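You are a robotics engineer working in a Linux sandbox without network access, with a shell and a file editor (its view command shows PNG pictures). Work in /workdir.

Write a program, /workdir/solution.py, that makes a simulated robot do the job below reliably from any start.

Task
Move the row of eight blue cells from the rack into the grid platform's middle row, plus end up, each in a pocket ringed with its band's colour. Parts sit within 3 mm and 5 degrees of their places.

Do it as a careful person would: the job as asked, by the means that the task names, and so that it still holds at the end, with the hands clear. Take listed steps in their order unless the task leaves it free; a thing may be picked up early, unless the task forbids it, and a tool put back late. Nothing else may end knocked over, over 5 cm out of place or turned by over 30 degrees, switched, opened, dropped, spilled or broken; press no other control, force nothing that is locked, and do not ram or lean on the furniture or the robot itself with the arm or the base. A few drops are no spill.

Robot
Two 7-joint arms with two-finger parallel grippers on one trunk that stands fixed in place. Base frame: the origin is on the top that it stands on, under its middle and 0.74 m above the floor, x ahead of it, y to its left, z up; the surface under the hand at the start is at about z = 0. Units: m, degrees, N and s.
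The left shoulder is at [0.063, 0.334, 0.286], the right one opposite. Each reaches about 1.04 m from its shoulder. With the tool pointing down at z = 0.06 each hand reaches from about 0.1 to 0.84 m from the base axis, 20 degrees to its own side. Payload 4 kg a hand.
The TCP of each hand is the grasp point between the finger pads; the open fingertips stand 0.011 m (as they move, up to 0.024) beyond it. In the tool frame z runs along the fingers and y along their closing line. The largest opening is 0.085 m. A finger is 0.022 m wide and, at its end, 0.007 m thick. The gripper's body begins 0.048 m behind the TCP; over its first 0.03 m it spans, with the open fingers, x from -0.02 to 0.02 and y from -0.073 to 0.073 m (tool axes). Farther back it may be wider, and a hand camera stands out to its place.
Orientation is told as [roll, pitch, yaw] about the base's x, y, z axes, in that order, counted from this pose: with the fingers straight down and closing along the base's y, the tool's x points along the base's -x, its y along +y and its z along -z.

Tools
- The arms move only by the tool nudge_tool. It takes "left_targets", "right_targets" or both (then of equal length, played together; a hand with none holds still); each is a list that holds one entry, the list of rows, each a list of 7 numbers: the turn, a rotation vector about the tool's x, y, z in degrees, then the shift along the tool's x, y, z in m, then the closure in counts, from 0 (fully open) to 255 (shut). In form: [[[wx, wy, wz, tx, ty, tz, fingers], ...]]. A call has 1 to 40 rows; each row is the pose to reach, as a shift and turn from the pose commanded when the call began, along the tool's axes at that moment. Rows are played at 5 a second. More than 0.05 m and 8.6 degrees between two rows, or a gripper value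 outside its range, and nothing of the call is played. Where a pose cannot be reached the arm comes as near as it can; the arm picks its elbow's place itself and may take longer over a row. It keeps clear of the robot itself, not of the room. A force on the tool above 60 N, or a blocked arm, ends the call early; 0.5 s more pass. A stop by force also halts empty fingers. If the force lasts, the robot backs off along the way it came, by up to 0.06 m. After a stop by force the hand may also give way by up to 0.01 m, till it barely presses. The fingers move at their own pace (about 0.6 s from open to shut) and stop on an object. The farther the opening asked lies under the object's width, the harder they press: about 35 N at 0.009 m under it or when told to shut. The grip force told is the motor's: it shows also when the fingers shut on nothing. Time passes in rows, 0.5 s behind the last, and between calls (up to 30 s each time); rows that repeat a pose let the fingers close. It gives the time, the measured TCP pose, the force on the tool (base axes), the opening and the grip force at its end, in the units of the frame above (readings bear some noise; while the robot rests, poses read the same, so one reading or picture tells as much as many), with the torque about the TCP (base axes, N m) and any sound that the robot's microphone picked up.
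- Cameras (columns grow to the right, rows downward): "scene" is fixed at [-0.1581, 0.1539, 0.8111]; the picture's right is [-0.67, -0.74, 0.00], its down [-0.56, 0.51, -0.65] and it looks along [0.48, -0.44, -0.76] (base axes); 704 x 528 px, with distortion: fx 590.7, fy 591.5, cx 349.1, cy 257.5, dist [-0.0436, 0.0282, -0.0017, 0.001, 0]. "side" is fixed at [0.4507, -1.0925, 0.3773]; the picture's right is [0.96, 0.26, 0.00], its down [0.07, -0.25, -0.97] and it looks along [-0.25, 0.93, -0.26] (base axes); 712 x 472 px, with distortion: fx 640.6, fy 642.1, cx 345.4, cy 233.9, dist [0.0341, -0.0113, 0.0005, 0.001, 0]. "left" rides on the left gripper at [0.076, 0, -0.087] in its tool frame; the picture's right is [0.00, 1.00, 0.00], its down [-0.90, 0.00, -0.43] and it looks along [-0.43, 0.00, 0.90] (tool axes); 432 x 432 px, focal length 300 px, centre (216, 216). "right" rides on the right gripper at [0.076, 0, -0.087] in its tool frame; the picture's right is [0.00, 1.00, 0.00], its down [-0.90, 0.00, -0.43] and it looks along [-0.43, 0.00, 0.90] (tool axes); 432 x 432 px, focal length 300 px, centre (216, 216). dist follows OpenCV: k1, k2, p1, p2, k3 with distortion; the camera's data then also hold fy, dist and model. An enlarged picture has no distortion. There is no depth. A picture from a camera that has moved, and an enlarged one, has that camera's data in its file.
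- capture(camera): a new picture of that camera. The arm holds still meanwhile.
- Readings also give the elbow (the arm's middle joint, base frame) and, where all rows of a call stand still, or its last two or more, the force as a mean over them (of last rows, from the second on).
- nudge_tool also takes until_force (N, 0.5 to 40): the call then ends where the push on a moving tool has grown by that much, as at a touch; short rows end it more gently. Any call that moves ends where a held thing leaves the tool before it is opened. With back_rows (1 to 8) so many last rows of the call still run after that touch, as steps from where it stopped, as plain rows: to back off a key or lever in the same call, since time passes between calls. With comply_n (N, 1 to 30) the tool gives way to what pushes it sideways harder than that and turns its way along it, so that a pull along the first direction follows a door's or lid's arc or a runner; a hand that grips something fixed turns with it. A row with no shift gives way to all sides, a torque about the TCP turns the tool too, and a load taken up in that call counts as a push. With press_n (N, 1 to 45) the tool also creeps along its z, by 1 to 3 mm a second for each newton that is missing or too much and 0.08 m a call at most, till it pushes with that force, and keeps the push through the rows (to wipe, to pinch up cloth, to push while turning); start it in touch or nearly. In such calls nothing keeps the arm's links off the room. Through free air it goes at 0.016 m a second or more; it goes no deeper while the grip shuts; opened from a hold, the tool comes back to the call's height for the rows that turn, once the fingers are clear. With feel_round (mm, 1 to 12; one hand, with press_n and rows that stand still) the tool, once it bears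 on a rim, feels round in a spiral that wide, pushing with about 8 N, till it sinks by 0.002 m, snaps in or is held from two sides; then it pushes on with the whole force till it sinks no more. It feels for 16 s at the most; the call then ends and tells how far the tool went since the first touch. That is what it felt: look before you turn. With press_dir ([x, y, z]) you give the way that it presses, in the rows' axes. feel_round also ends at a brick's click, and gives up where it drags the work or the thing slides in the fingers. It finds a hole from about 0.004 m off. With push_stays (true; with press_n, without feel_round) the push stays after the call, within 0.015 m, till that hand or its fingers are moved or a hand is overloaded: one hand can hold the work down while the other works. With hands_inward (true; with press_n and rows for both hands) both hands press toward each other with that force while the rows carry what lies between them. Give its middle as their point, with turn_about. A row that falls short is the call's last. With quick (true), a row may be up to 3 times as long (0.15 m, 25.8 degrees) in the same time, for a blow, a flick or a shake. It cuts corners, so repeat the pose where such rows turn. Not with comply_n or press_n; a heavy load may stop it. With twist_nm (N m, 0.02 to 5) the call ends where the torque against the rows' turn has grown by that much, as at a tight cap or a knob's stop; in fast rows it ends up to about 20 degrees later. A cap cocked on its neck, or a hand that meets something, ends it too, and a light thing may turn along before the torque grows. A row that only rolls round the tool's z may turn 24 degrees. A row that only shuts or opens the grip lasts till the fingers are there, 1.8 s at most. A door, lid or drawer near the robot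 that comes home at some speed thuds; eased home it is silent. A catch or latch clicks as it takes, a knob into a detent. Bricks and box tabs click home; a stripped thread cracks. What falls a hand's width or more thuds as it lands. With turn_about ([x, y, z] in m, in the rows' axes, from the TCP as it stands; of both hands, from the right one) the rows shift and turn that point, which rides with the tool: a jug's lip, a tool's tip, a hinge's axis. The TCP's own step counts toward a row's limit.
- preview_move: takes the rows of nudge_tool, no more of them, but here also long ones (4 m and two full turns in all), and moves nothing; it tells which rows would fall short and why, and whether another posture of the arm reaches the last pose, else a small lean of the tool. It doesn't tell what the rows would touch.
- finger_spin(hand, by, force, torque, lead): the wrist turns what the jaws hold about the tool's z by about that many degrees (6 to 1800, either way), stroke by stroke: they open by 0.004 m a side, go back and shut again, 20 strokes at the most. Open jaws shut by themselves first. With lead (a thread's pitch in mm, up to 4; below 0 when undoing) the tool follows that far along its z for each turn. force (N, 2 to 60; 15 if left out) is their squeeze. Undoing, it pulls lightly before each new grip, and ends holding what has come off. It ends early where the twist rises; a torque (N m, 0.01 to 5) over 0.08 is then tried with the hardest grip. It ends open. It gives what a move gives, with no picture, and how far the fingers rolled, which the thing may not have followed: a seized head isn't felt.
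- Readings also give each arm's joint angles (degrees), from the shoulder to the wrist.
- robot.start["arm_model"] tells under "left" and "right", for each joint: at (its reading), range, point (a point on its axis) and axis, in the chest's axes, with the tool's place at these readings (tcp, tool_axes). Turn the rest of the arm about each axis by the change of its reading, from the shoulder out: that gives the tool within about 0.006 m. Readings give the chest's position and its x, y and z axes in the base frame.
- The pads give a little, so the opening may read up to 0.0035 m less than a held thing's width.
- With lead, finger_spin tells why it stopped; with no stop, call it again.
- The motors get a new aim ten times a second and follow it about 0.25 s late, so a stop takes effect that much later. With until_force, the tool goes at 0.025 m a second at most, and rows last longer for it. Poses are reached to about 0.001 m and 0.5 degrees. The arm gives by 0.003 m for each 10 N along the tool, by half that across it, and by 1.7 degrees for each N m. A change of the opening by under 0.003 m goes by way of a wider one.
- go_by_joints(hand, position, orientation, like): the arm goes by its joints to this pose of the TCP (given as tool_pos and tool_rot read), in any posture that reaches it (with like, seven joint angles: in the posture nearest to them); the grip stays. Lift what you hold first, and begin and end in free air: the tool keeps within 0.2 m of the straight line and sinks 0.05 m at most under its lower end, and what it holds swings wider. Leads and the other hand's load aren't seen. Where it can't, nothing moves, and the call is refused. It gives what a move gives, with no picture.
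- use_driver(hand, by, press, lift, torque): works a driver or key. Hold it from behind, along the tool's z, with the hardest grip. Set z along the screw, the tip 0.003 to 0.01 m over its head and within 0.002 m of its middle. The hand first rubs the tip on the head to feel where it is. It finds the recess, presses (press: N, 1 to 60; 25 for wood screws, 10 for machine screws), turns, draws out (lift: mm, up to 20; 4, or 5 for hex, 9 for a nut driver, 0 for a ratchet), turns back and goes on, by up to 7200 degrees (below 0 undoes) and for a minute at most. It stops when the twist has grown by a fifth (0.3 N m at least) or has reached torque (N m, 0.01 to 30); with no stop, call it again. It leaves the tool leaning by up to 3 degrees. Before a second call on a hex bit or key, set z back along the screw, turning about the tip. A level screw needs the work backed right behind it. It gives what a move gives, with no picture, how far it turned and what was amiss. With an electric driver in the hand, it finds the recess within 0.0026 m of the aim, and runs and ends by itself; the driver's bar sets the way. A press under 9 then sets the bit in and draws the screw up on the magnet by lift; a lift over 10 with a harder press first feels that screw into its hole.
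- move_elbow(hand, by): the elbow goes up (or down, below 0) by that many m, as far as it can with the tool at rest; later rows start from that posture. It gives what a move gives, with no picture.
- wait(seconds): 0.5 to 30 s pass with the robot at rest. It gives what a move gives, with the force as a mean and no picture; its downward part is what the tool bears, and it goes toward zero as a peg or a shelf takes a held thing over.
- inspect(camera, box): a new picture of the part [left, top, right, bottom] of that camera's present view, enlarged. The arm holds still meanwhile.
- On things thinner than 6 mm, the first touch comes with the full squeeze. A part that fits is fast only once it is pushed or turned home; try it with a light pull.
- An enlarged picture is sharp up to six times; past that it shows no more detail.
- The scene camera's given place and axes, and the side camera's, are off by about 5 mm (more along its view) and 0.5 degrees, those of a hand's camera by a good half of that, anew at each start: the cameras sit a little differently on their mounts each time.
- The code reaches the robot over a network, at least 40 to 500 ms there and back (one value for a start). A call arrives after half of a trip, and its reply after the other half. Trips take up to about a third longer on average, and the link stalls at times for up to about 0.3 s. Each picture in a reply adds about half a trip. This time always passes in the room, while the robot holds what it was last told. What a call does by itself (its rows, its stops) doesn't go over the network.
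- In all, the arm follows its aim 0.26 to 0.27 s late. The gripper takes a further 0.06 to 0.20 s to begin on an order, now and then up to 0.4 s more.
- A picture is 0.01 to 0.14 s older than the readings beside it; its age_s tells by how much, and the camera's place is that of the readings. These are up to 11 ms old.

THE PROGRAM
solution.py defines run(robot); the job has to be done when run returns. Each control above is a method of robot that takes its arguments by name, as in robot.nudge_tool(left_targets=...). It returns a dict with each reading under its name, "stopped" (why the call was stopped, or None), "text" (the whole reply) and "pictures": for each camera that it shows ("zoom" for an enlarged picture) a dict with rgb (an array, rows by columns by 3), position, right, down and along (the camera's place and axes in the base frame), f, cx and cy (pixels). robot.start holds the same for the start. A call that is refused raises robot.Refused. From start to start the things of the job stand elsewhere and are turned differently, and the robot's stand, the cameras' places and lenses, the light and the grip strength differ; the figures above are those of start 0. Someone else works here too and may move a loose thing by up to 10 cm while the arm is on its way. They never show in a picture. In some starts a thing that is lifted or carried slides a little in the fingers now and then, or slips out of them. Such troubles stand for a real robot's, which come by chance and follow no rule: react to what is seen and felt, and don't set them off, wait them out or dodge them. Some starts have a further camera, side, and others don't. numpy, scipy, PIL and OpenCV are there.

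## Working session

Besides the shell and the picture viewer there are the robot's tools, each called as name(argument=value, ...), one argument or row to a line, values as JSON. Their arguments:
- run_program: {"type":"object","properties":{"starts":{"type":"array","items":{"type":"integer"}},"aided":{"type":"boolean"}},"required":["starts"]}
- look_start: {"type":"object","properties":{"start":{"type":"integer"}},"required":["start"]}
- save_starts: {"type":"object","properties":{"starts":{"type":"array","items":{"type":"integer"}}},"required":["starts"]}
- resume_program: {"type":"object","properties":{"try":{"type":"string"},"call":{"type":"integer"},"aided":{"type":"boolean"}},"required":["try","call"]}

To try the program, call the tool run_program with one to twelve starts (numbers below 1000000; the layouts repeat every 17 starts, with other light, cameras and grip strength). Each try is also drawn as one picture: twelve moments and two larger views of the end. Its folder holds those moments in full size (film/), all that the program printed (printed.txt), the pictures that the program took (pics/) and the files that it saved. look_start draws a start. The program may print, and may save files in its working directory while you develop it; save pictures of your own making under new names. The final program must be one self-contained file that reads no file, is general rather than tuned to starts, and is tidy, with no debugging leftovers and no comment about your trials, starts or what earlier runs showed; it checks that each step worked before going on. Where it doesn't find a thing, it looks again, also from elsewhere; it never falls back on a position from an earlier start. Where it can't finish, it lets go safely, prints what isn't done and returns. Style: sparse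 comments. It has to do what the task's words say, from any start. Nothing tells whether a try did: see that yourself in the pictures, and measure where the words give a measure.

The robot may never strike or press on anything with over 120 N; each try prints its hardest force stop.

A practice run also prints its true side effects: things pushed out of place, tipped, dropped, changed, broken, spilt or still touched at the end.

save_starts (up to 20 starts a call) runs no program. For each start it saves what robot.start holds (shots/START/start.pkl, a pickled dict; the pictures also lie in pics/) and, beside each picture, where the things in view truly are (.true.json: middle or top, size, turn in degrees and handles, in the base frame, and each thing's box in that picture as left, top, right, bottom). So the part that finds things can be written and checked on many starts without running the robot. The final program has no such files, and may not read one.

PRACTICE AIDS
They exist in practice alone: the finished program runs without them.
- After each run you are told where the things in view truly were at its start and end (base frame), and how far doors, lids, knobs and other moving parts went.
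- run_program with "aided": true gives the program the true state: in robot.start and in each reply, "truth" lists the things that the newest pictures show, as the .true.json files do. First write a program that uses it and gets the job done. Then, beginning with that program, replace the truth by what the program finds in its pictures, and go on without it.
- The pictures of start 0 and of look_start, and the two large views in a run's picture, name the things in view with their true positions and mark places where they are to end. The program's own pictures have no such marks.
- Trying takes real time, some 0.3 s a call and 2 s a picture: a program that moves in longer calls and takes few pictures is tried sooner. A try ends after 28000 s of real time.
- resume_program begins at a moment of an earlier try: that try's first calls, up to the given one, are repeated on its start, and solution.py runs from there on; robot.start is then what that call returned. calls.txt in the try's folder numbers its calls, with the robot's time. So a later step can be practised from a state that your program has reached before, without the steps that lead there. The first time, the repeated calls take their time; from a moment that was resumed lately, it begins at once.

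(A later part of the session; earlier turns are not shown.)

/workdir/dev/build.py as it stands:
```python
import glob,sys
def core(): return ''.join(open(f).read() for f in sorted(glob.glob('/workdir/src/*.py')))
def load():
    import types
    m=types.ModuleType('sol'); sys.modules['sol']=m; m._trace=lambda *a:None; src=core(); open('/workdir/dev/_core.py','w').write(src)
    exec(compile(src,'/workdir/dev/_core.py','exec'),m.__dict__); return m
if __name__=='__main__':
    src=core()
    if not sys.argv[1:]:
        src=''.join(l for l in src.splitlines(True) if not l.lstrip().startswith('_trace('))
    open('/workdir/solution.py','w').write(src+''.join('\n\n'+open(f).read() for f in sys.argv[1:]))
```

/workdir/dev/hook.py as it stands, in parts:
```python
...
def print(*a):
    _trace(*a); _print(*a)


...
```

```bash
cd /workdir; python3 - <<'E'
import re
L=[l.split() for l in open('runs/020_start236/calls.txt') if l[0].isdigit()]
t=[float(l[1]) for l in L]
for i,l in enumerate(L):
    if l[3]=='wait' and i and 2.3<t[i]-t[i-1]<3.2 and L[i+1][3]=='nudge_tool' and L[i-1][3]=='nudge_tool':
        print(' '.join('%s:%s%s'%(x[0],x[3][0],x[1]) for x in L[max(i-16,0):i+2]))
E
ls runs/020_start236/pics | grep png | head -24 | tr '\n' ' '; grep "^take\|^aside" runs/022_start236/trace.txt
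```

```text
63:c105.7 64:n108.5 65:n109.5 66:n110.5 67:w111.6 68:c111.6 69:p114.3 70:n117.4 71:w118.5 72:c118.5 73:n119.9 74:n123.4 75:n124.6 76:n126.0 77:p126.2 78:n128.8 79:w131.3 80:n132.3
106:c172.7 107:n175.4 108:n176.4 109:n177.6 110:w178.7 111:c178.8 112:p181.2 113:n186.4 114:n187.4 115:w188.4 116:c188.5 117:n189.8 118:n193.5 119:n195.2 120:n197.1 121:n198.1 122:w200.7 123:n201.7
289:p468.8 290:n471.8 291:w472.9 292:c472.9 293:n474.2 294:n478.7 295:n480.2 296:n481.6 297:p483.0 298:n487.4 299:w488.4 300:c488.5 301:n489.6 302:n495.1 303:n496.1 304:n497.5 305:w500.1 306:n501.1
000_left.png 000_right.png 000_scene.png 000_side.png 008_right.png 013_right.png 017_right.png 022_right.png 027_right.png 032_right.png 040_right.png 050_right.png 055_right.png 058_right.png 065_right.png 070_right.png 074_right.png 078_right.png 084_right.png 089_right.png 103_right.png 107_right.png 111_right.png 115_right.png take right red [ 459. -204.   35.] cost 0.2 True [-0. -0. -1.] 0.056
take right red [ 360. -203.   35.] cost 0.5 True [-0.17 -0.   -0.98] 0.056
take right yellow [ 530. -189.   35.] cost 0.1 True [-0. -0. -1.] 0.056
take right yellow [ 532. -188.   35.] cost 0.1 True [-0. -0. -1.] 0.056
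take right yellow [292. -56.  47.] cost 0.3 True [-0. -0. -1.] 0.056
take right green [160. -61.  48.] cost 0.4 True [-0.17 -0.   -0.98] 0.056
take right green [ 268. -206.   35.] cost 0.6 True [-0.17 -0.   -0.98] 0.056
take right white [417. -80.  44.] cost 1.5 True [-0.5  -0.   -0.87] 0.056
take left white [ 33. -73.  16.] cost 8.5 False [0. 1. 0.] 0.085
aside [579. -75.  16.] [ 0.5  -0.87  0.  ]
take right white [578. -80.  16.] cost 2.9 True [-0.5  -0.   -0.87] 0.056
```

run_program(
  starts=[300,301,302,303,304,305,306,307,308,309,310,311],
)

```text
start 300: the program ran to its end; ended at 714 s after 415 calls; force stops 0; side effects: none; picture: runs/023_start300/film.png
truly, at the start (base frame, m): green-banded cell middle [0.354, 0.061, 0.047], turned -155.0 degrees; red-banded cell middle [0.396, 0.225, 0.035], turned -105.0 degrees; white-banded cell middle [0.144, 0.215, 0.035], turned 51.0 degrees; yellow-banded cell middle [0.281, 0.184, 0.035], turned -84.0 degrees; white-banded cell middle [0.343, 0.222, 0.035], turned 8.0 degrees; red-banded cell middle [0.505, 0.151, 0.035], turned -5.0 degrees; green-banded cell middle [0.082, 0.135, 0.035], turned -40.0 degrees; yellow-banded cell middle [0.154, 0.057, 0.047], turned 33.0 degrees; cell rack middle [0.3, 0.13, 0.02], turned 180.0 degrees
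truly, at the end (base frame, m): green-banded cell middle [0.278, -0.025, 0.047], turned 165.0 degrees; red-banded cell middle [0.454, -0.025, 0.047], turned -104.0 degrees; white-banded cell middle [0.147, -0.025, 0.047], turned -105.0 degrees; yellow-banded cell middle [0.366, -0.025, 0.047], turned -153.0 degrees; white-banded cell middle [0.189, -0.025, 0.047], turned 10.0 degrees; red-banded cell middle [0.41, -0.025, 0.047], turned 1.0 degrees; green-banded cell middle [0.234, -0.025, 0.047], turned -177.0 degrees; yellow-banded cell middle [0.322, -0.025, 0.047], turned -49.0 degrees; cell rack middle [0.3, 0.13, 0.02], turned 180.0 degrees; leaflet middle [0.393, -0.341, 0.133], turned -177.0 degrees
Looking again: the cell has slipped out of the fingers
Looking again: the cell has slipped out of the fingers
Looking again: the cell has slipped out of the fingers
Done: all eight cells are in place.
real 909 cpu 125

start 301: the program ran to its end; ended at 382 s after 236 calls; force stops 0; side effects: none; picture: runs/023_start301/film.png
truly, at the start (base frame, m): green-banded cell middle [0.37, 0.277, 0.035], turned -71.0 degrees; red-banded cell middle [0.564, 0.139, 0.035], turned 61.0 degrees; white-banded cell middle [0.161, 0.132, 0.043], turned -30.0 degrees; yellow-banded cell middle [0.275, 0.247, 0.035], turned -128.0 degrees; white-banded cell middle [0.136, 0.245, 0.035], turned 7.0 degrees; red-banded cell middle [0.515, 0.265, 0.035], turned 86.0 degrees; green-banded cell middle [0.426, 0.239, 0.035], turned -40.0 degrees; yellow-banded cell middle [0.27, 0.131, 0.044], turned -24.0 degrees; cell rack middle [0.35, 0.181, 0.02], turned 180.0 degrees; leaflet middle [0.418, -0.239, 0.133], turned 169.0 degrees
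truly, at the end (base frame, m): green-banded cell middle [0.328, 0.026, 0.047], turned -71.0 degrees; red-banded cell middle [0.504, 0.026, 0.047], turned 62.0 degrees; white-banded cell middle [0.24, 0.026, 0.047], turned -117.0 degrees; yellow-banded cell middle [0.417, 0.025, 0.047], turned -52.0 degrees; white-banded cell middle [0.197, 0.025, 0.047], turned 49.0 degrees; red-banded cell middle [0.46, 0.026, 0.047], turned 84.0 degrees; green-banded cell middle [0.284, 0.025, 0.047], turned -110.0 degrees; yellow-banded cell middle [0.373, 0.025, 0.047], turned -105.0 degrees; cell rack middle [0.35, 0.181, 0.02], turned 180.0 degrees; leaflet middle [0.418, -0.239, 0.133], turned 169.0 degrees
Done: all eight cells are in place.
real 604 cpu 62

start 302: the program ran to its end; ended at 466 s after 246 calls; force stops 0; side effects: none; picture: runs/023_start302/film.png
truly, at the start (base frame, m): green-banded cell middle [0.312, -0.39, 0.035], turned -157.0 degrees; red-banded cell middle [0.118, -0.162, 0.035], turned -50.0 degrees; white-banded cell middle [0.213, -0.267, 0.035], turned 75.0 degrees; yellow-banded cell middle [0.092, -0.051, 0.035], turned 47.0 degrees; white-banded cell middle [0.436, -0.412, 0.035], turned -95.0 degrees; red-banded cell middle [0.247, -0.149, 0.044], turned 110.0 degrees; green-banded cell middle [0.274, -0.337, 0.035], turned 54.0 degrees; yellow-banded cell middle [0.371, -0.342, 0.053], turned -31.0 degrees; leaflet middle [0.555, 0.119, 0.133], turned -56.0 degrees
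truly, at the end (base frame, m): green-banded cell middle [0.386, -0.139, 0.047], turned -176.0 degrees; red-banded cell middle [0.262, -0.014, 0.047], turned -67.0 degrees; white-banded cell middle [0.48, -0.233, 0.047], turned 8.0 degrees; yellow-banded cell middle [0.356, -0.108, 0.047], turned 13.0 degrees; white-banded cell middle [0.449, -0.201, 0.047], turned -34.0 degrees; red-banded cell middle [0.293, -0.045, 0.047], turned 33.0 degrees; green-banded cell middle [0.418, -0.171, 0.047], turned -3.0 degrees; yellow-banded cell middle [0.324, -0.076, 0.047], turned -15.0 degrees; cell rack middle [0.261, -0.233, 0.02], turned -45.0 degrees; leaflet middle [0.555, 0.119, 0.133], turned -56.0 degrees
Done: all eight cells are in place.
real 650 cpu 75

start 303: the program ran to its end; ended at 351 s after 233 calls; force stops 0; side effects: none; picture: runs/023_start303/film.png
truly, at the start (base frame, m): green-banded cell middle [0.523, 0.46, 0.035], turned -75.0 degrees; red-banded cell middle [0.328, 0.393, 0.035], turned 111.0 degrees; white-banded cell middle [0.275, 0.327, 0.035], turned -64.0 degrees; yellow-banded cell middle [0.459, 0.36, 0.044], turned 82.0 degrees; white-banded cell middle [0.207, 0.308, 0.035], turned 58.0 degrees; red-banded cell middle [0.395, 0.21, 0.047], turned -175.0 degrees; green-banded cell middle [0.156, 0.262, 0.035], turned 51.0 degrees; yellow-banded cell middle [0.143, 0.195, 0.035], turned -55.0 degrees; leaflet middle [0.621, 0.01, 0.133], turned -127.0 degrees; cell rack middle [0.332, 0.304, 0.02], turned -135.0 degrees; red tape roll middle [0.339, -0.269, 0.007], turned -135.0 degrees
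truly, at the end (base frame, m): green-banded cell middle [0.426, 0.18, 0.047], turned -73.0 degrees; red-banded cell middle [0.519, 0.273, 0.047], turned 174.0 degrees; white-banded cell middle [0.333, 0.086, 0.047], turned -67.0 degrees; yellow-banded cell middle [0.458, 0.21, 0.047], turned 11.0 degrees; white-banded cell middle [0.365, 0.116, 0.047], turned -67.0 degrees; red-banded cell middle [0.551, 0.304, 0.047], turned -175.0 degrees; green-banded cell middle [0.395, 0.148, 0.047], turned -9.0 degrees; yellow-banded cell middle [0.489, 0.241, 0.047], turned -123.0 degrees; cell rack middle [0.332, 0.304, 0.02], turned -135.0 degrees; leaflet middle [0.621, 0.01, 0.133], turned -127.0 degrees; red tape roll middle [0.339, -0.269, 0.007], turned -135.0 degrees
Done: all eight cells are in place.
real 556 cpu 61

start 304: the program ran to its end; ended at 684 s after 385 calls; force stops 0; side effects: none; picture: runs/023_start304/film.png
truly, at the start (base frame, m): green-banded cell middle [0.161, -0.062, 0.047], turned -120.0 degrees; red-banded cell middle [0.361, -0.204, 0.035], turned -54.0 degrees; white-banded cell middle [0.037, -0.075, 0.016], turned -75.0 degrees; yellow-banded cell middle [0.293, -0.058, 0.047], turned -117.0 degrees; white-banded cell middle [0.417, -0.08, 0.044], turned 167.0 degrees; red-banded cell middle [0.46, -0.205, 0.035], turned -137.0 degrees; green-banded cell middle [0.269, -0.207, 0.035], turned -132.0 degrees; yellow-banded cell middle [0.53, -0.189, 0.035], turned 51.0 degrees; leaflet middle [0.427, 0.228, 0.133], turned -1.0 degrees; cell rack middle [0.3, -0.13, 0.02], turned 0.0 degrees; red tape roll middle [0.7, 0.28, 0.007], turned 0.0 degrees; yellow tape roll middle [0.785, 0.28, 0.007],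 turned 0.0 degrees
truly, at the end (base frame, m): green-banded cell middle [0.322, 0.024, 0.047], turned -150.0 degrees; red-banded cell middle [0.19, 0.025, 0.047], turned -115.0 degrees; white-banded cell middle [0.454, 0.025, 0.047], turned -114.0 degrees; yellow-banded cell middle [0.278, 0.024, 0.047], turned -77.0 degrees; white-banded cell middle [0.409, 0.025, 0.047], turned 66.0 degrees; red-banded cell middle [0.145, 0.025, 0.047], turned -145.0 degrees; green-banded cell middle [0.365, 0.025, 0.047], turned -165.0 degrees; yellow-banded cell middle [0.234, 0.024, 0.047], turned 50.0 degrees; cell rack middle [0.3, -0.13, 0.02], turned 0.0 degrees; leaflet middle [0.427, 0.228, 0.133], turned -1.0 degrees
Looking again: the cell has slipped out of the fingers
Done: all eight cells are in place.
real 887 cpu 119

start 305: the program ran to its end; ended at 488 s after 262 calls; force stops 0; side effects: none; picture: runs/023_start305/film.png
truly, at the start (base frame, m): green-banded cell middle [0.384, 0.271, 0.035], turned 153.0 degrees; red-banded cell middle [0.155, 0.243, 0.035], turned -129.0 degrees; white-banded cell middle [0.473, 0.256, 0.035], turned 98.0 degrees; yellow-banded cell middle [0.2, 0.114, 0.047], turned -117.0 degrees; white-banded cell middle [0.215, 0.251, 0.035], turned -160.0 degrees; red-banded cell middle [0.292, 0.109, 0.047], turned 145.0 degrees; green-banded cell middle [0.537, 0.259, 0.035], turned -33.0 degrees; yellow-banded cell middle [0.318, 0.243, 0.035], turned 24.0 degrees; cell rack middle [0.35, 0.18, 0.02], turned -180.0 degrees; leaflet middle [0.403, -0.232, 0.133], turned 170.0 degrees
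truly, at the end (base frame, m): green-banded cell middle [0.285, 0.025, 0.047], turned 153.0 degrees; red-banded cell middle [0.46, 0.026, 0.047], turned -114.0 degrees; white-banded cell middle [0.24, 0.024, 0.047], turned 58.0 degrees; yellow-banded cell middle [0.416, 0.026, 0.047], turned -58.0 degrees; white-banded cell middle [0.196, 0.026, 0.047], turned -100.0 degrees; red-banded cell middle [0.504, 0.025, 0.047], turned 151.0 degrees; green-banded cell middle [0.328, 0.025, 0.047], turned -44.0 degrees; yellow-banded cell middle [0.372, 0.025, 0.047], turned -39.0 degrees; cell rack middle [0.35, 0.18, 0.02], turned -180.0 degrees; leaflet middle [0.403, -0.232, 0.133], turned 170.0 degrees
Done: all eight cells are in place.
real 656 cpu 69

start 306: the program ran to its end; ended at 823 s after 450 calls; force stops 0; side effects: none; picture: runs/023_start306/film.png
truly, at the start (base frame, m): green-banded cell middle [0.031, -0.098, 0.016], turned 70.0 degrees; red-banded cell middle [0.211, -0.288, 0.035], turned 54.0 degrees; white-banded cell middle [0.081, -0.185, 0.035], turned -144.0 degrees; yellow-banded cell middle [0.346, -0.425, 0.035], turned 93.0 degrees; white-banded cell middle [0.16, -0.226, 0.035], turned 92.0 degrees; red-banded cell middle [0.33, -0.206, 0.047], turned -110.0 degrees; green-banded cell middle [0.216, -0.087, 0.047], turned 68.0 degrees; yellow-banded cell middle [0.257, -0.38, 0.016], turned -33.0 degrees; leaflet middle [0.558, 0.054, 0.133], turned -53.0 degrees; cell rack middle [0.262, -0.233, 0.02], turned -45.0 degrees
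truly, at the end (base frame, m): green-banded cell middle [0.417, -0.171, 0.047], turned -146.0 degrees; red-banded cell middle [0.293, -0.046, 0.047], turned 8.0 degrees; white-banded cell middle [0.48, -0.233, 0.047], turned -133.0 degrees; yellow-banded cell middle [0.325, -0.076, 0.047], turned 33.0 degrees; white-banded cell middle [0.448, -0.201, 0.047], turned 6.0 degrees; red-banded cell middle [0.262, -0.015, 0.047], turned -115.0 degrees; green-banded cell middle [0.386, -0.139, 0.047], turned 15.0 degrees; yellow-banded cell middle [0.356, -0.108, 0.047], turned -17.0 degrees; cell rack middle [0.262, -0.233, 0.02], turned -45.0 degrees; leaflet middle [0.558, 0.054, 0.133], turned -53.0 degrees
Looking again: the cell has slipped out of the fingers
Looking again: the cell has slipped out of the fingers
Done: all eight cells are in place.
real 1057 cpu 155

start 307: the program ran to its end; ended at 405 s after 253 calls; force stops 0; side effects: none; picture: runs/023_start307/film.png
truly, at the start (base frame, m): green-banded cell middle [0.43, 0.081, 0.044], turned 42.0 degrees; red-banded cell middle [0.265, 0.224, 0.035], turned -38.0 degrees; white-banded cell middle [0.184, 0.217, 0.035], turned -169.0 degrees; yellow-banded cell middle [0.344, 0.184, 0.035], turned 42.0 degrees; white-banded cell middle [0.078, 0.196, 0.035], turned -109.0 degrees; red-banded cell middle [0.538, 0.173, 0.035], turned 59.0 degrees; green-banded cell middle [0.348, 0.08, 0.044], turned 162.0 degrees; yellow-banded cell middle [0.259, 0.063, 0.047], turned -77.0 degrees; cell rack middle [0.3, 0.13, 0.02], turned -180.0 degrees; leaflet middle [0.415, -0.3, 0.133], turned -163.0 degrees
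truly, at the end (base frame, m): green-banded cell middle [0.279, -0.025, 0.047], turned -25.0 degrees; red-banded cell middle [0.41, -0.024, 0.047], turned -54.0 degrees; white-banded cell middle [0.146, -0.024, 0.047], turned -167.0 degrees; yellow-banded cell middle [0.323, -0.025, 0.047], turned -27.0 degrees; white-banded cell middle [0.191, -0.025, 0.047], turned -26.0 degrees; red-banded cell middle [0.453, -0.025, 0.047], turned 60.0 degrees; green-banded cell middle [0.234, -0.026, 0.047], turned 99.0 degrees; yellow-banded cell middle [0.366, -0.025, 0.047], turned -19.0 degrees; cell rack middle [0.3, 0.131, 0.02], turned -180.0 degrees; leaflet middle [0.415, -0.3, 0.133], turned -163.0 degrees
Done: all eight cells are in place.
real 589 cpu 74

start 308: the program ran to its end; ended at 364 s after 225 calls; force stops 0; side effects: none; picture: runs/023_start308/film.png
truly, at the start (base frame, m): green-banded cell middle [0.189, -0.229, 0.035], turned -125.0 degrees; red-banded cell middle [0.328, -0.226, 0.035], turned -14.0 degrees; white-banded cell middle [0.391, -0.081, 0.044], turned 80.0 degrees; yellow-banded cell middle [0.308, -0.08, 0.044], turned -95.0 degrees; white-banded cell middle [0.218, -0.06, 0.047], turned 73.0 degrees; red-banded cell middle [0.39, -0.194, 0.035], turned 104.0 degrees; green-banded cell middle [0.259, -0.229, 0.035], turned 123.0 degrees; yellow-banded cell middle [0.503, -0.191, 0.035], turned 13.0 degrees; leaflet middle [0.426, 0.23, 0.133], turned -2.0 degrees; red tape roll middle [0.7, 0.28, 0.007], turned 0.0 degrees; yellow tape roll middle [0.785, 0.28, 0.007], turned 0.0 degrees; cell rack middle [0.3, -0.131, 0.02], turned 0.0 degrees; green tape roll middle [0.74, 0.365, 0.007], turned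 0.0 degrees
truly, at the end (base frame, m): green-banded cell middle [0.365, 0.025, 0.047], turned -130.0 degrees; red-banded cell middle [0.146, 0.025, 0.047], turned -15.0 degrees; white-banded cell middle [0.453, 0.025, 0.047], turned -29.0 degrees; yellow-banded cell middle [0.278, 0.024, 0.047], turned -176.0 degrees; white-banded cell middle [0.409, 0.025, 0.047], turned 34.0 degrees; red-banded cell middle [0.19, 0.025, 0.047], turned 174.0 degrees; green-banded cell middle [0.322, 0.025, 0.047], turned 120.0 degrees; yellow-banded cell middle [0.234, 0.024, 0.047], turned -48.0 degrees; cell rack middle [0.3, -0.131, 0.02], turned 0.0 degrees; leaflet middle [0.426, 0.23, 0.133], turned -2.0 degrees
Done: all eight cells are in place.
real 607 cpu 72

start 309: the program ran to its end; ended at 428 s after 271 calls; force stops 0; side effects: none; picture: runs/023_start309/film.png
truly, at the start (base frame, m): green-banded cell middle [0.24, 0.212, 0.044], turned 65.0 degrees; red-banded cell middle [0.191, 0.346, 0.035], turned -153.0 degrees; white-banded cell middle [0.442, 0.422, 0.035], turned -1.0 degrees; yellow-banded cell middle [0.339, 0.504, 0.035], turned -73.0 degrees; white-banded cell middle [0.177, 0.116, 0.047], turned 114.0 degrees; red-banded cell middle [0.272, 0.402, 0.035], turned 118.0 degrees; green-banded cell middle [0.314, 0.263, 0.047], turned 36.0 degrees; yellow-banded cell middle [0.149, 0.306, 0.035], turned -41.0 degrees; leaflet middle [0.574, 0.04, 0.133], turned -140.0 degrees; cell rack middle [0.261, 0.304, 0.02], turned -135.0 degrees; red tape roll middle [0.269, -0.269, 0.007], turned -135.0 degrees
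truly, at the end (base frame, m): green-banded cell middle [0.325, 0.147, 0.047], turned -176.0 degrees; red-banded cell middle [0.449, 0.273, 0.047], turned 87.0 degrees; white-banded cell middle [0.293, 0.117, 0.047], turned 29.0 degrees; yellow-banded cell middle [0.419, 0.241, 0.047], turned -83.0 degrees; white-banded cell middle [0.262, 0.085, 0.047], turned 69.0 degrees; red-banded cell middle [0.48, 0.303, 0.047], turned 116.0 degrees; green-banded cell middle [0.355, 0.179, 0.047], turned 99.0 degrees; yellow-banded cell middle [0.387, 0.21, 0.047], turned -152.0 degrees; cell rack middle [0.261, 0.304, 0.02], turned -135.0 degrees; leaflet middle [0.574, 0.04, 0.133], turned -140.0 degrees
Done: all eight cells are in place.
real 626 cpu 76

start 310: the program ran to its end; ended at 498 s after 296 calls; force stops 0; side effects: none; picture: runs/023_start310/film.png
truly, at the start (base frame, m): green-banded cell middle [0.339, 0.43, 0.035], turned 89.0 degrees; red-banded cell middle [0.301, 0.358, 0.035], turned 59.0 degrees; white-banded cell middle [0.422, 0.298, 0.047], turned -97.0 degrees; yellow-banded cell middle [0.409, 0.472, 0.035], turned -37.0 degrees; white-banded cell middle [0.277, 0.179, 0.044], turned 59.0 degrees; red-banded cell middle [0.355, 0.256, 0.045], turned -129.0 degrees; green-banded cell middle [0.159, 0.196, 0.035], turned -23.0 degrees; yellow-banded cell middle [0.213, 0.309, 0.035], turned -117.0 degrees; leaflet middle [0.631, -0.037, 0.133], turned -124.0 degrees; cell rack middle [0.332, 0.304, 0.02], turned -135.0 degrees; red tape roll middle [0.339, -0.269, 0.007], turned -135.0 degrees
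truly, at the end (base frame, m): green-banded cell middle [0.426, 0.178, 0.047], turned 86.0 degrees; red-banded cell middle [0.55, 0.303, 0.047], turned 64.0 degrees; white-banded cell middle [0.364, 0.116, 0.047], turned -142.0 degrees; yellow-banded cell middle [0.488, 0.242, 0.047], turned 13.0 degrees; white-banded cell middle [0.333, 0.086, 0.047], turned -14.0 degrees; red-banded cell middle [0.52, 0.273, 0.047], turned 168.0 degrees; green-banded cell middle [0.396, 0.148, 0.047], turned -178.0 degrees; yellow-banded cell middle [0.457, 0.21, 0.047], turned 135.0 degrees; cell rack middle [0.332, 0.304, 0.02], turned -135.0 degrees; leaflet middle [0.631, -0.037, 0.133], turned -124.0 degrees; red tape roll middle [0.339, -0.269, 0.007], turned -135.0 degrees; green tape roll middle [0.371, -0.357, 0.007], turned -135.0 degrees
Looking again: the cell has slipped out of the fingers
Looking again: the cell has slipped out of the fingers
Done: all eight cells are in place.
real 681 cpu 85

start 311: the program ran to its end; ended at 381 s after 230 calls; force stops 0; side effects: none; picture: runs/023_start311/film.png
truly, at the start (base frame, m): green-banded cell middle [0.44, 0.354, 0.035], turned -52.0 degrees; red-banded cell middle [0.261, 0.313, 0.035], turned 60.0 degrees; white-banded cell middle [0.397, 0.397, 0.035], turned 28.0 degrees; yellow-banded cell middle [0.293, 0.373, 0.035], turned 51.0 degrees; white-banded cell middle [0.223, 0.276, 0.035], turned 141.0 degrees; red-banded cell middle [0.279, 0.149, 0.047], turned 169.0 degrees; green-banded cell middle [0.062, 0.11, 0.035], turned -88.0 degrees; yellow-banded cell middle [0.151, 0.206, 0.035], turned 45.0 degrees; leaflet middle [0.53, -0.15, 0.133], turned -138.0 degrees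; cell rack middle [0.262, 0.233, 0.02], turned -135.0 degrees
truly, at the end (base frame, m): green-banded cell middle [0.356, 0.109, 0.047], turned -32.0 degrees; red-banded cell middle [0.449, 0.202, 0.047], turned -27.0 degrees; white-banded cell middle [0.293, 0.046, 0.047], turned 24.0 degrees; yellow-banded cell middle [0.418, 0.17, 0.047], turned -23.0 degrees; white-banded cell middle [0.263, 0.015, 0.047], turned 63.0 degrees; red-banded cell middle [0.479, 0.233, 0.047], turned 167.0 degrees; green-banded cell middle [0.325, 0.078, 0.047], turned -116.0 degrees; yellow-banded cell middle [0.386, 0.14, 0.047], turned -22.0 degrees; cell rack middle [0.262, 0.233, 0.02], turned -135.0 degrees; leaflet middle [0.53, -0.15, 0.133], turned -138.0 degrees
Done: all eight cells are in place.
real 603 cpu 69
```

```bash
cd /workdir; python3 dev/stats.py runs/023_*
```

```text
023_start300 takes 12 aside 1 in 8 max [1.1 0.8 1.7] aims 23 held min 0.61 slid 2 stray 0 hover [0.67 0.69] conf [0.62 0.62] sup 0 short 0 joints 3 stops 1 surveys 7 caps 80
023_start301 takes 8 aside 0 in 8 max [1.7 0.9 2.3] aims 23 held min 0.79 slid 0 stray 0 hover [0.81 0.83] conf [0.67 0.67] sup 0 short 0 joints 0 stops 0 surveys 2 caps 49
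023_start302 takes 8 aside 0 in 8 max [1.2 1.3 2.2] aims 25 held min 0.64 slid 1 stray 0 hover [0.75 0.77] conf [0.72 0.72] sup 25 short 0 joints 0 stops 0 surveys 2 caps 51
023_start303 takes 8 aside 0 in 8 max [0.7 1.  1.3] aims 22 held min 0.67 slid 1 stray 0 hover [0.8 0.8] conf [0.62 0.62] sup 16 short 0 joints 0 stops 0 surveys 2 caps 48
023_start304 takes 11 aside 2 in 8 max [1.2 0.9 3.1] aims 27 held min 0.63 slid 1 stray 0 hover [0.69 0.69] conf [0.67 0.67] sup 16 short 0 joints 2 stops 3 surveys 5 caps 76
023_start305 takes 8 aside 0 in 8 max [1.3 0.8 2.8] aims 28 held min 0.76 slid 0 stray 0 hover [0.72 0.73] conf [0.62 0.62] sup 0 short 0 joints 2 stops 0 surveys 2 caps 54
023_start306 takes 14 aside 4 in 8 max [0.7 0.6 1.3] aims 18 held min 0.67 slid 0 stray 0 hover [0.73 0.77] conf [0.71 0.71] sup 16 short 0 joints 0 stops 6 surveys 8 caps 82
023_start307 takes 8 aside 0 in 8 max [0.9 0.8 1.9] aims 27 held min 0.70 slid 3 stray 0 hover [0.78 0.79] conf [0.62 0.62] sup 1 short 0 joints 2 stops 0 surveys 2 caps 53
023_start308 takes 8 aside 0 in 8 max [0.4 0.9 2.1] aims 20 held min 0.68 slid 2 stray 0 hover [0.8 0.8] conf [0.65 0.65] sup 34 short 0 joints 1 stops 0 surveys 2 caps 46
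023_start309 takes 9 aside 1 in 8 max [1.  0.6 1.3] aims 23 held min 0.65 slid 1 stray 0 hover [0.76 0.79] conf [0.73 0.73] sup 16 short 0 joints 0 stops 1 surveys 3 caps 55
023_start310 takes 10 aside 0 in 8 max [1.1 1.  1.9] aims 24 held min 0.74 slid 0 stray 0 hover [0.81 0.81] conf [0.71 0.71] sup 16 short 0 joints 1 stops 0 surveys 4 caps 60
023_start311 takes 8 aside 0 in 8 max [1.  1.  1.3] aims 21 held min 0.77 slid 1 stray 0 hover [0.8  0.83] conf [0.73 0.73] sup 16 short 0 joints 0 stops 0 surveys 2 caps 47
```

```bash
cd /workdir; python3 - <<'E'
import re,glob
for r in sorted(glob.glob('runs/023_*')):
    L=open(r+'/trace.txt').read().split('\n')
    for i,l in enumerate(L):
        if 'slipped' in l:
            j=max(k for k in range(i) if L[k].startswith('take'))
            seq=[]
            for x in L[j:i]:
                m=re.match(r"   #\d+ nudge \w (\d+) .*? t [\d.]+ \[(.*?)\] \[.*?\] ([\d.e-]+) \[(.*?)\]",x)
                if m: seq.append('z%d w%.0f'%(float(m[2].split(',')[2])*1e3,float(m[3])*1e3))
            nxt=next(x for x in L[i:] if x.startswith('rack'))
            print(r[-3:],L[j][5:70],'|',' '.join(seq[1:]),'|',' '.join(re.findall(r'[%s]\[.*?\]'%L[j].split()[2][0],nxt)))
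E
```

```text
300 left red [504. 152.  35.] cost 1.1 True [-0. -0. -1.] 0.056 | z54 w56 z54 w32 z168 w0 z168 w6 | r[507 153  35   0]
300 left yellow [154.  58.  47.] cost 0.5 True [-0.17 -0.   -0.98] 0. | z66 w56 z67 w32 z168 w0 z168 w6 | y[280 184  35   0] y[157  82  44  36]
300 left white [143. 216.  35.] cost 1.3 True [-0.5  -0.   -0.87] 0.0 | z59 w56 z59 w32 z174 w0 z173 w6 | w[187 193  16  90]
304 right white [577. -81.  16.] cost 2.9 True [-0.5  -0.   -0.87] 0. | z26 w56 z26 w32 z134 w32 z151 w0 z151 w6 | w[525 -83  16  90]
306 right green [ 540. -353.   16.] cost 6.7 False [ 0.71 -0.   -0.71 | z29 w56 z29 w32 z140 w32 z174 w0 z174 w6 | g[ 437 -438   16   90]
306 right green [ 437. -438.   16.] cost 6.7 False [ 0.71 -0.   -0.71 | z29 w57 z29 w32 z139 w32 z179 w0 z179 w6 | g[ 375 -491   16   90]
310 left yellow [212. 308.  35.] cost 1.0 True [-0.5  -0.   -0.87] 0. | z53 w56 z53 w32 z166 w0 z166 w6 | y[203 312  35   0]
310 left green [159. 195.  35.] cost 1.0 True [-0.5  -0.   -0.87] 0.0 | z55 w56 z55 w32 z167 w0 z167 w6 | g[137 197  35   0]
```

```bash
cd /workdir; python3 - <<'E'
import re,glob,numpy as np
far=[];close=[];rings=[]
for r in sorted(glob.glob('runs/02[23]_*')):
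    L=[l for l in open(r+'/trace.txt').read().split('\n') if not l.startswith('   #')]
    for i,l in enumerate(L):
        m=re.match(r"      platform (\d+) \[(.*?)\]",l)
        if m: (far if 'stray' in L[i+1] else close).append([int(m[1]),*map(float,m[2].split())])
        m=re.match(r"rings \w+ (\d+) (\d+)",l)
        if m: rings.append(int(m[2])/int(m[1]))
for a in (far,close):
    a=np.array(a); print(len(a),np.sort(a[:,0])[:8],np.abs(a[:,1:]).max(0))
print(np.sort(rings)[:6])
E
python3 dev/build.py; awk 'length>120' solution.py | wc -l; grep -c '_trace' solution.py; python3 -B -c "import solution"; cp solution.py dev/final_v2.py; md5sum solution.py; sed -n '/def fit_rings/,/room.rack = find_rack/p' solution.py
```

```text
112 [19. 19. 20. 20. 25. 36. 37. 38.] [1.95 2.01 0.  ]
220 [0. 0. 0. 0. 0. 0. 0. 0.] [1.94 2.68 0.  ]
[58.16666667 59.5        60.75       61.5        61.75       61.75      ]
0
0
5a753a8db87b4855efa7724b3b993cde  solution.py
    def fit_rings(self, views, grid, leeway, calibrate=False):
        """Fits the platform to the views. False if they don't bear it out."""
        bare = [view.without(self.room.cells) for view in views]
        grid, support = fit_platform(bare, grid, ROUGH, leeway, calibrate)
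        if support < 22 * len(views):
            return False
        self.room.grid = grid
        return True

    def overview(self):
        views = self.look_from(SURVEY)
        if len(views) < 2:
            raise Setback("the platform can't be looked at")
        return views

    def calibrate(self, views, guess, leeway):
        """Fits the mount of the hand's camera to the rings, in these views and then also in some from close by."""
        grid = fit_mount(views, guess, leeway)
        if not (self.fit_rings(views, grid, leeway, True)
                and self.fit_rings(views + self.look_from(CLOSE_UPS), self.room.grid, leeway, True)):
            self.mounts[self.arm.side][:] = 0
            raise Setback("the platform's rings aren't seen")

    def survey(self):
        """Measures the platform, the rack and all cells with the hand's camera."""
        room, views = self.room, self.overview()
        if not room.rings:
            self.calibrate(views, lambda: find_platform(views, room.grid), (0.01, 0.01, 0, 0.02))
            rings = [COLOURS[k] for k in ring_colours(views, room.grid).argmax(1)]
            if any(rings.count(colour) != 2 for colour in COLOURS):
                raise Setback("the rings' colours aren't clear")
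            room.rings = rings
        elif not (self.fit_rings(views, room.grid, SLIGHT)
                  or self.fit_rings(views, find_platform(views, room.grid), SLIGHT)):
            raise Setback("the platform's rings aren't seen")
        room.rack = find_rack(views, room.grid)
```

run_program(
  starts=[414,415,416,417,418,419,420,421,422],
)

```text
start 414: the program ran to its end; ended at 402 s after 239 calls; force stops 0; side effects: none; picture: runs/024_start414/film.png
truly, at the start (base frame, m): green-banded cell middle [0.165, -0.131, 0.043], turned -39.0 degrees; red-banded cell middle [0.47, -0.27, 0.035], turned 76.0 degrees; white-banded cell middle [0.187, -0.261, 0.035], turned -143.0 degrees; yellow-banded cell middle [0.348, -0.109, 0.047], turned 56.0 degrees; white-banded cell middle [0.266, -0.131, 0.044], turned -81.0 degrees; red-banded cell middle [0.424, -0.13, 0.044], turned -16.0 degrees; green-banded cell middle [0.245, -0.268, 0.035], turned -161.0 degrees; yellow-banded cell middle [0.378, -0.278, 0.035], turned 68.0 degrees; cell rack middle [0.35, -0.181, 0.02], turned 0.0 degrees; leaflet middle [0.445, 0.217, 0.133], turned -2.0 degrees
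truly, at the end (base frame, m): green-banded cell middle [0.415, -0.025, 0.047], turned -144.0 degrees; red-banded cell middle [0.197, -0.025, 0.047], turned 74.0 degrees; white-banded cell middle [0.459, -0.025, 0.047], turned 170.0 degrees; yellow-banded cell middle [0.283, -0.025, 0.047], turned 95.0 degrees; white-banded cell middle [0.504, -0.024, 0.047], turned 166.0 degrees; red-banded cell middle [0.24, -0.025, 0.047], turned -78.0 degrees; green-banded cell middle [0.371, -0.025, 0.047], turned -166.0 degrees; yellow-banded cell middle [0.328, -0.026, 0.047], turned 68.0 degrees; cell rack middle [0.35, -0.181, 0.02], turned 0.0 degrees; leaflet middle [0.445, 0.217, 0.133], turned -2.0 degrees
Done: all eight cells are in place.

start 415: the program ran to its end; ended at 382 s after 237 calls; force stops 0; side effects: none; picture: runs/024_start415/film.png
truly, at the start (base frame, m): green-banded cell middle [0.611, 0.177, 0.035], turned -144.0 degrees; red-banded cell middle [0.548, 0.243, 0.035], turned -52.0 degrees; white-banded cell middle [0.177, 0.163, 0.035], turned 94.0 degrees; yellow-banded cell middle [0.479, 0.254, 0.035], turned 97.0 degrees; white-banded cell middle [0.347, 0.131, 0.044], turned -167.0 degrees; red-banded cell middle [0.421, 0.113, 0.047], turned -158.0 degrees; green-banded cell middle [0.229, 0.131, 0.043], turned -101.0 degrees; yellow-banded cell middle [0.16, 0.231, 0.035], turned 164.0 degrees; leaflet middle [0.464, -0.225, 0.133], turned -180.0 degrees; cell rack middle [0.4, 0.181, 0.02], turned 180.0 degrees
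truly, at the end (base frame, m): green-banded cell middle [0.378, 0.025, 0.047], turned -144.0 degrees; red-banded cell middle [0.511, 0.025, 0.047], turned 24.0 degrees; white-banded cell middle [0.29, 0.025, 0.047], turned 116.0 degrees; yellow-banded cell middle [0.466, 0.026, 0.047], turned 58.0 degrees; white-banded cell middle [0.246, 0.026, 0.047], turned 115.0 degrees; red-banded cell middle [0.554, 0.024, 0.047], turned -158.0 degrees; green-banded cell middle [0.334, 0.026, 0.047], turned 175.0 degrees; yellow-banded cell middle [0.423, 0.025, 0.047], turned -129.0 degrees; cell rack middle [0.4, 0.181, 0.02], turned 180.0 degrees; leaflet middle [0.464, -0.225, 0.133], turned -180.0 degrees
Done: all eight cells are in place.

start 416: the program ran to its end; ended at 416 s after 255 calls; force stops 0; side effects: none; picture: runs/024_start416/film.png
truly, at the start (base frame, m): green-banded cell middle [0.281, -0.131, 0.044], turned 114.0 degrees; red-banded cell middle [0.407, -0.254, 0.035], turned 99.0 degrees; white-banded cell middle [0.176, -0.246, 0.035], turned 66.0 degrees; yellow-banded cell middle [0.274, -0.266, 0.035], turned -16.0 degrees; white-banded cell middle [0.142, -0.138, 0.035], turned 62.0 degrees; red-banded cell middle [0.221, -0.131, 0.044], turned 45.0 degrees; green-banded cell middle [0.54, -0.237, 0.035], turned -123.0 degrees; yellow-banded cell middle [0.461, -0.274, 0.035], turned -75.0 degrees; cell rack middle [0.35, -0.181, 0.02], turned 0.0 degrees; leaflet middle [0.437, 0.198, 0.133], turned 6.0 degrees
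truly, at the end (base frame, m): green-banded cell middle [0.416, -0.024, 0.047], turned 29.0 degrees; red-banded cell middle [0.196, -0.025, 0.047], turned 99.0 degrees; white-banded cell middle [0.504, -0.025, 0.047], turned -4.0 degrees; yellow-banded cell middle [0.328, -0.026, 0.047], turned -11.0 degrees; white-banded cell middle [0.46, -0.025, 0.047], turned 52.0 degrees; red-banded cell middle [0.239, -0.025, 0.047], turned -23.0 degrees; green-banded cell middle [0.372, -0.026, 0.047], turned -61.0 degrees; yellow-banded cell middle [0.284, -0.025, 0.047], turned -28.0 degrees; cell rack middle [0.35, -0.181, 0.02], turned 0.0 degrees; leaflet middle [0.437, 0.198, 0.133], turned 6.0 degrees
Done: all eight cells are in place.

start 417: the program ran to its end; ended at 482 s after 250 calls; force stops 0; side effects: none; picture: runs/024_start417/film.png
truly, at the start (base frame, m): green-banded cell middle [0.075, -0.099, 0.035], turned 116.0 degrees; red-banded cell middle [0.286, -0.211, 0.035], turned 36.0 degrees; white-banded cell middle [0.091, -0.203, 0.035], turned 48.0 degrees; yellow-banded cell middle [0.37, -0.202, 0.035], turned 155.0 degrees; white-banded cell middle [0.339, -0.063, 0.047], turned -96.0 degrees; red-banded cell middle [0.51, -0.157, 0.035], turned 30.0 degrees; green-banded cell middle [0.236, -0.08, 0.044], turned -58.0 degrees; yellow-banded cell middle [0.454, -0.13, 0.053], turned 14.0 degrees; cell rack middle [0.3, -0.13, 0.02], turned 0.0 degrees
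truly, at the end (base frame, m): green-banded cell middle [0.366, 0.024, 0.047], turned 178.0 degrees; red-banded cell middle [0.19, 0.026, 0.047], turned 11.0 degrees; white-banded cell middle [0.454, 0.025, 0.047], turned -36.0 degrees; yellow-banded cell middle [0.278, 0.025, 0.047], turned 84.0 degrees; white-banded cell middle [0.41, 0.024, 0.047], turned -48.0 degrees; red-banded cell middle [0.146, 0.026, 0.047], turned 32.0 degrees; green-banded cell middle [0.321, 0.025, 0.047], turned -140.0 degrees; yellow-banded cell middle [0.234, 0.025, 0.047], turned 10.0 degrees; cell rack middle [0.3, -0.13, 0.02], turned 0.0 degrees; leaflet middle [0.418, 0.347, 0.133], turned -5.0 degrees
Done: all eight cells are in place.

start 418: the program ran to its end; ended at 495 s after 251 calls; force stops 0; side effects: none; picture: runs/024_start418/film.png
truly, at the start (base frame, m): green-banded cell middle [0.643, 0.211, 0.035], turned 44.0 degrees; red-banded cell middle [0.263, 0.238, 0.035], turned 43.0 degrees; white-banded cell middle [0.574, 0.257, 0.035], turned -120.0 degrees; yellow-banded cell middle [0.401, 0.249, 0.035], turned -174.0 degrees; white-banded cell middle [0.426, 0.131, 0.044], turned 100.0 degrees; red-banded cell middle [0.28, 0.131, 0.044], turned 103.0 degrees; green-banded cell middle [0.517, 0.273, 0.035], turned 18.0 degrees; yellow-banded cell middle [0.489, 0.131, 0.044], turned -59.0 degrees; leaflet middle [0.427, -0.244, 0.133], turned 177.0 degrees; cell rack middle [0.4, 0.181, 0.02], turned 180.0 degrees
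truly, at the end (base frame, m): green-banded cell middle [0.378, 0.025, 0.047], turned 45.0 degrees; red-banded cell middle [0.554, 0.026, 0.047], turned 30.0 degrees; white-banded cell middle [0.289, 0.025, 0.047], turned -145.0 degrees; yellow-banded cell middle [0.466, 0.025, 0.047], turned -102.0 degrees; white-banded cell middle [0.246, 0.026, 0.047], turned 18.0 degrees; red-banded cell middle [0.51, 0.026, 0.047], turned 27.0 degrees; green-banded cell middle [0.334, 0.025, 0.047], turned 18.0 degrees; yellow-banded cell middle [0.421, 0.025, 0.047], turned -132.0 degrees; cell rack middle [0.4, 0.181, 0.02], turned 180.0 degrees; leaflet middle [0.427, -0.244, 0.133], turned 177.0 degrees
Done: all eight cells are in place.

start 419: the program ran to its end; ended at 377 s after 243 calls; force stops 0; side effects: none; picture: runs/024_start419/film.png
truly, at the start (base frame, m): green-banded cell middle [0.354, 0.061, 0.047], turned -155.0 degrees; red-banded cell middle [0.396, 0.225, 0.035], turned -105.0 degrees; white-banded cell middle [0.144, 0.215, 0.035], turned 51.0 degrees; yellow-banded cell middle [0.281, 0.184, 0.035], turned -84.0 degrees; white-banded cell middle [0.343, 0.222, 0.035], turned 8.0 degrees; red-banded cell middle [0.505, 0.151, 0.035], turned -5.0 degrees; green-banded cell middle [0.082, 0.135, 0.035], turned -40.0 degrees; yellow-banded cell middle [0.154, 0.057, 0.047], turned 33.0 degrees; cell rack middle [0.3, 0.13, 0.02], turned -180.0 degrees; leaflet middle [0.393, -0.341, 0.133], turned -177.0 degrees
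truly, at the end (base frame, m): green-banded cell middle [0.278, -0.026, 0.047], turned 157.0 degrees; red-banded cell middle [0.454, -0.024, 0.047], turned -105.0 degrees; white-banded cell middle [0.146, -0.025, 0.047], turned 100.0 degrees; yellow-banded cell middle [0.322, -0.025, 0.047], turned -3.0 degrees; white-banded cell middle [0.191, -0.025, 0.047], turned 10.0 degrees; red-banded cell middle [0.409, -0.025, 0.047], turned -2.0 degrees; green-banded cell middle [0.234, -0.024, 0.047], turned 172.0 degrees; yellow-banded cell middle [0.366, -0.024, 0.047], turned 86.0 degrees; cell rack middle [0.3, 0.13, 0.02], turned -180.0 degrees; leaflet middle [0.393, -0.341, 0.133], turned -177.0 degrees
Done: all eight cells are in place.

start 420: the program ran to its end; ended at 406 s after 256 calls; force stops 0; side effects: none; picture: runs/024_start420/film.png
truly, at the start (base frame, m): green-banded cell middle [0.37, 0.277, 0.035], turned -71.0 degrees; red-banded cell middle [0.564, 0.139, 0.035], turned 61.0 degrees; white-banded cell middle [0.161, 0.132, 0.043], turned -30.0 degrees; yellow-banded cell middle [0.275, 0.247, 0.035], turned -128.0 degrees; white-banded cell middle [0.136, 0.245, 0.035], turned 7.0 degrees; red-banded cell middle [0.515, 0.265, 0.035], turned 86.0 degrees; green-banded cell middle [0.426, 0.239, 0.035], turned -40.0 degrees; yellow-banded cell middle [0.27, 0.131, 0.044], turned -24.0 degrees; leaflet middle [0.418, -0.239, 0.133], turned 169.0 degrees; cell rack middle [0.35, 0.181, 0.02], turned 180.0 degrees
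truly, at the end (base frame, m): green-banded cell middle [0.329, 0.026, 0.047], turned -71.0 degrees; red-banded cell middle [0.504, 0.025, 0.047], turned 62.0 degrees; white-banded cell middle [0.24, 0.026, 0.047], turned 44.0 degrees; yellow-banded cell middle [0.417, 0.025, 0.047], turned -53.0 degrees; white-banded cell middle [0.196, 0.026, 0.047], turned 52.0 degrees; red-banded cell middle [0.46, 0.025, 0.047], turned 86.0 degrees; green-banded cell middle [0.284, 0.026, 0.047], turned -110.0 degrees; yellow-banded cell middle [0.372, 0.025, 0.047], turned -104.0 degrees; cell rack middle [0.35, 0.181, 0.02], turned 180.0 degrees; leaflet middle [0.418, -0.239, 0.133], turned 169.0 degrees
Done: all eight cells are in place.

start 421: the program ran to its end; ended at 395 s after 244 calls; force stops 0; side effects: none; picture: runs/024_start421/film.png
truly, at the start (base frame, m): green-banded cell middle [0.312, -0.39, 0.035], turned -157.0 degrees; red-banded cell middle [0.118, -0.162, 0.035], turned -50.0 degrees; white-banded cell middle [0.213, -0.267, 0.035], turned 75.0 degrees; yellow-banded cell middle [0.092, -0.051, 0.035], turned 47.0 degrees; white-banded cell middle [0.436, -0.411, 0.035], turned -95.0 degrees; red-banded cell middle [0.247, -0.149, 0.044], turned 110.0 degrees; green-banded cell middle [0.274, -0.337, 0.035], turned 54.0 degrees; yellow-banded cell middle [0.371, -0.342, 0.053], turned -31.0 degrees; leaflet middle [0.555, 0.119, 0.133], turned -56.0 degrees; cell rack middle [0.262, -0.233, 0.02], turned -45.0 degrees
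truly, at the end (base frame, m): green-banded cell middle [0.387, -0.139, 0.047], turned -176.0 degrees; red-banded cell middle [0.262, -0.015, 0.047], turned -45.0 degrees; white-banded cell middle [0.48, -0.233, 0.047], turned 7.0 degrees; yellow-banded cell middle [0.355, -0.108, 0.047], turned 25.0 degrees; white-banded cell middle [0.449, -0.201, 0.047], turned -35.0 degrees; red-banded cell middle [0.293, -0.046, 0.047], turned 33.0 degrees; green-banded cell middle [0.418, -0.171, 0.047], turned 5.0 degrees; yellow-banded cell middle [0.325, -0.076, 0.047], turned -26.0 degrees; cell rack middle [0.262, -0.233, 0.02], turned -45.0 degrees; leaflet middle [0.555, 0.119, 0.133], turned -56.0 degrees
Done: all eight cells are in place.

start 422: the program ran to its end; ended at 579 s after 285 calls; force stops 0; side effects: none; picture: runs/024_start422/film.png
truly, at the start (base frame, m): green-banded cell middle [0.523, 0.46, 0.035], turned -75.0 degrees; red-banded cell middle [0.328, 0.393, 0.035], turned 111.0 degrees; white-banded cell middle [0.275, 0.327, 0.035], turned -64.0 degrees; yellow-banded cell middle [0.459, 0.36, 0.044], turned 82.0 degrees; white-banded cell middle [0.207, 0.308, 0.035], turned 58.0 degrees; red-banded cell middle [0.395, 0.21, 0.047], turned -175.0 degrees; green-banded cell middle [0.156, 0.262, 0.035], turned 51.0 degrees; yellow-banded cell middle [0.143, 0.195, 0.035], turned -55.0 degrees; leaflet middle [0.621, 0.01, 0.133], turned -127.0 degrees; cell rack middle [0.332, 0.304, 0.02], turned -135.0 degrees; red tape roll middle [0.339, -0.269, 0.007], turned -135.0 degrees
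truly, at the end (base frame, m): green-banded cell middle [0.426, 0.179, 0.047], turned -98.0 degrees; red-banded cell middle [0.52, 0.272, 0.047], turned -180.0 degrees; white-banded cell middle [0.333, 0.086, 0.047], turned -69.0 degrees; yellow-banded cell middle [0.457, 0.21, 0.047], turned 21.0 degrees; white-banded cell middle [0.364, 0.117, 0.047], turned -67.0 degrees; red-banded cell middle [0.551, 0.303, 0.047], turned -176.0 degrees; green-banded cell middle [0.396, 0.148, 0.047], turned -4.0 degrees; yellow-banded cell middle [0.489, 0.242, 0.047], turned -107.0 degrees; cell rack middle [0.332, 0.304, 0.02], turned -135.0 degrees; leaflet middle [0.621, 0.01, 0.133], turned -127.0 degrees; red tape roll middle [0.339, -0.269, 0.007], turned -135.0 degrees; green tape roll middle [0.371, -0.357, 0.007], turned -135.0 degrees
Looking again: the cell has slipped out of the fingers
Looking again: the cell has slipped out of the fingers
Done: all eight cells are in place.
```

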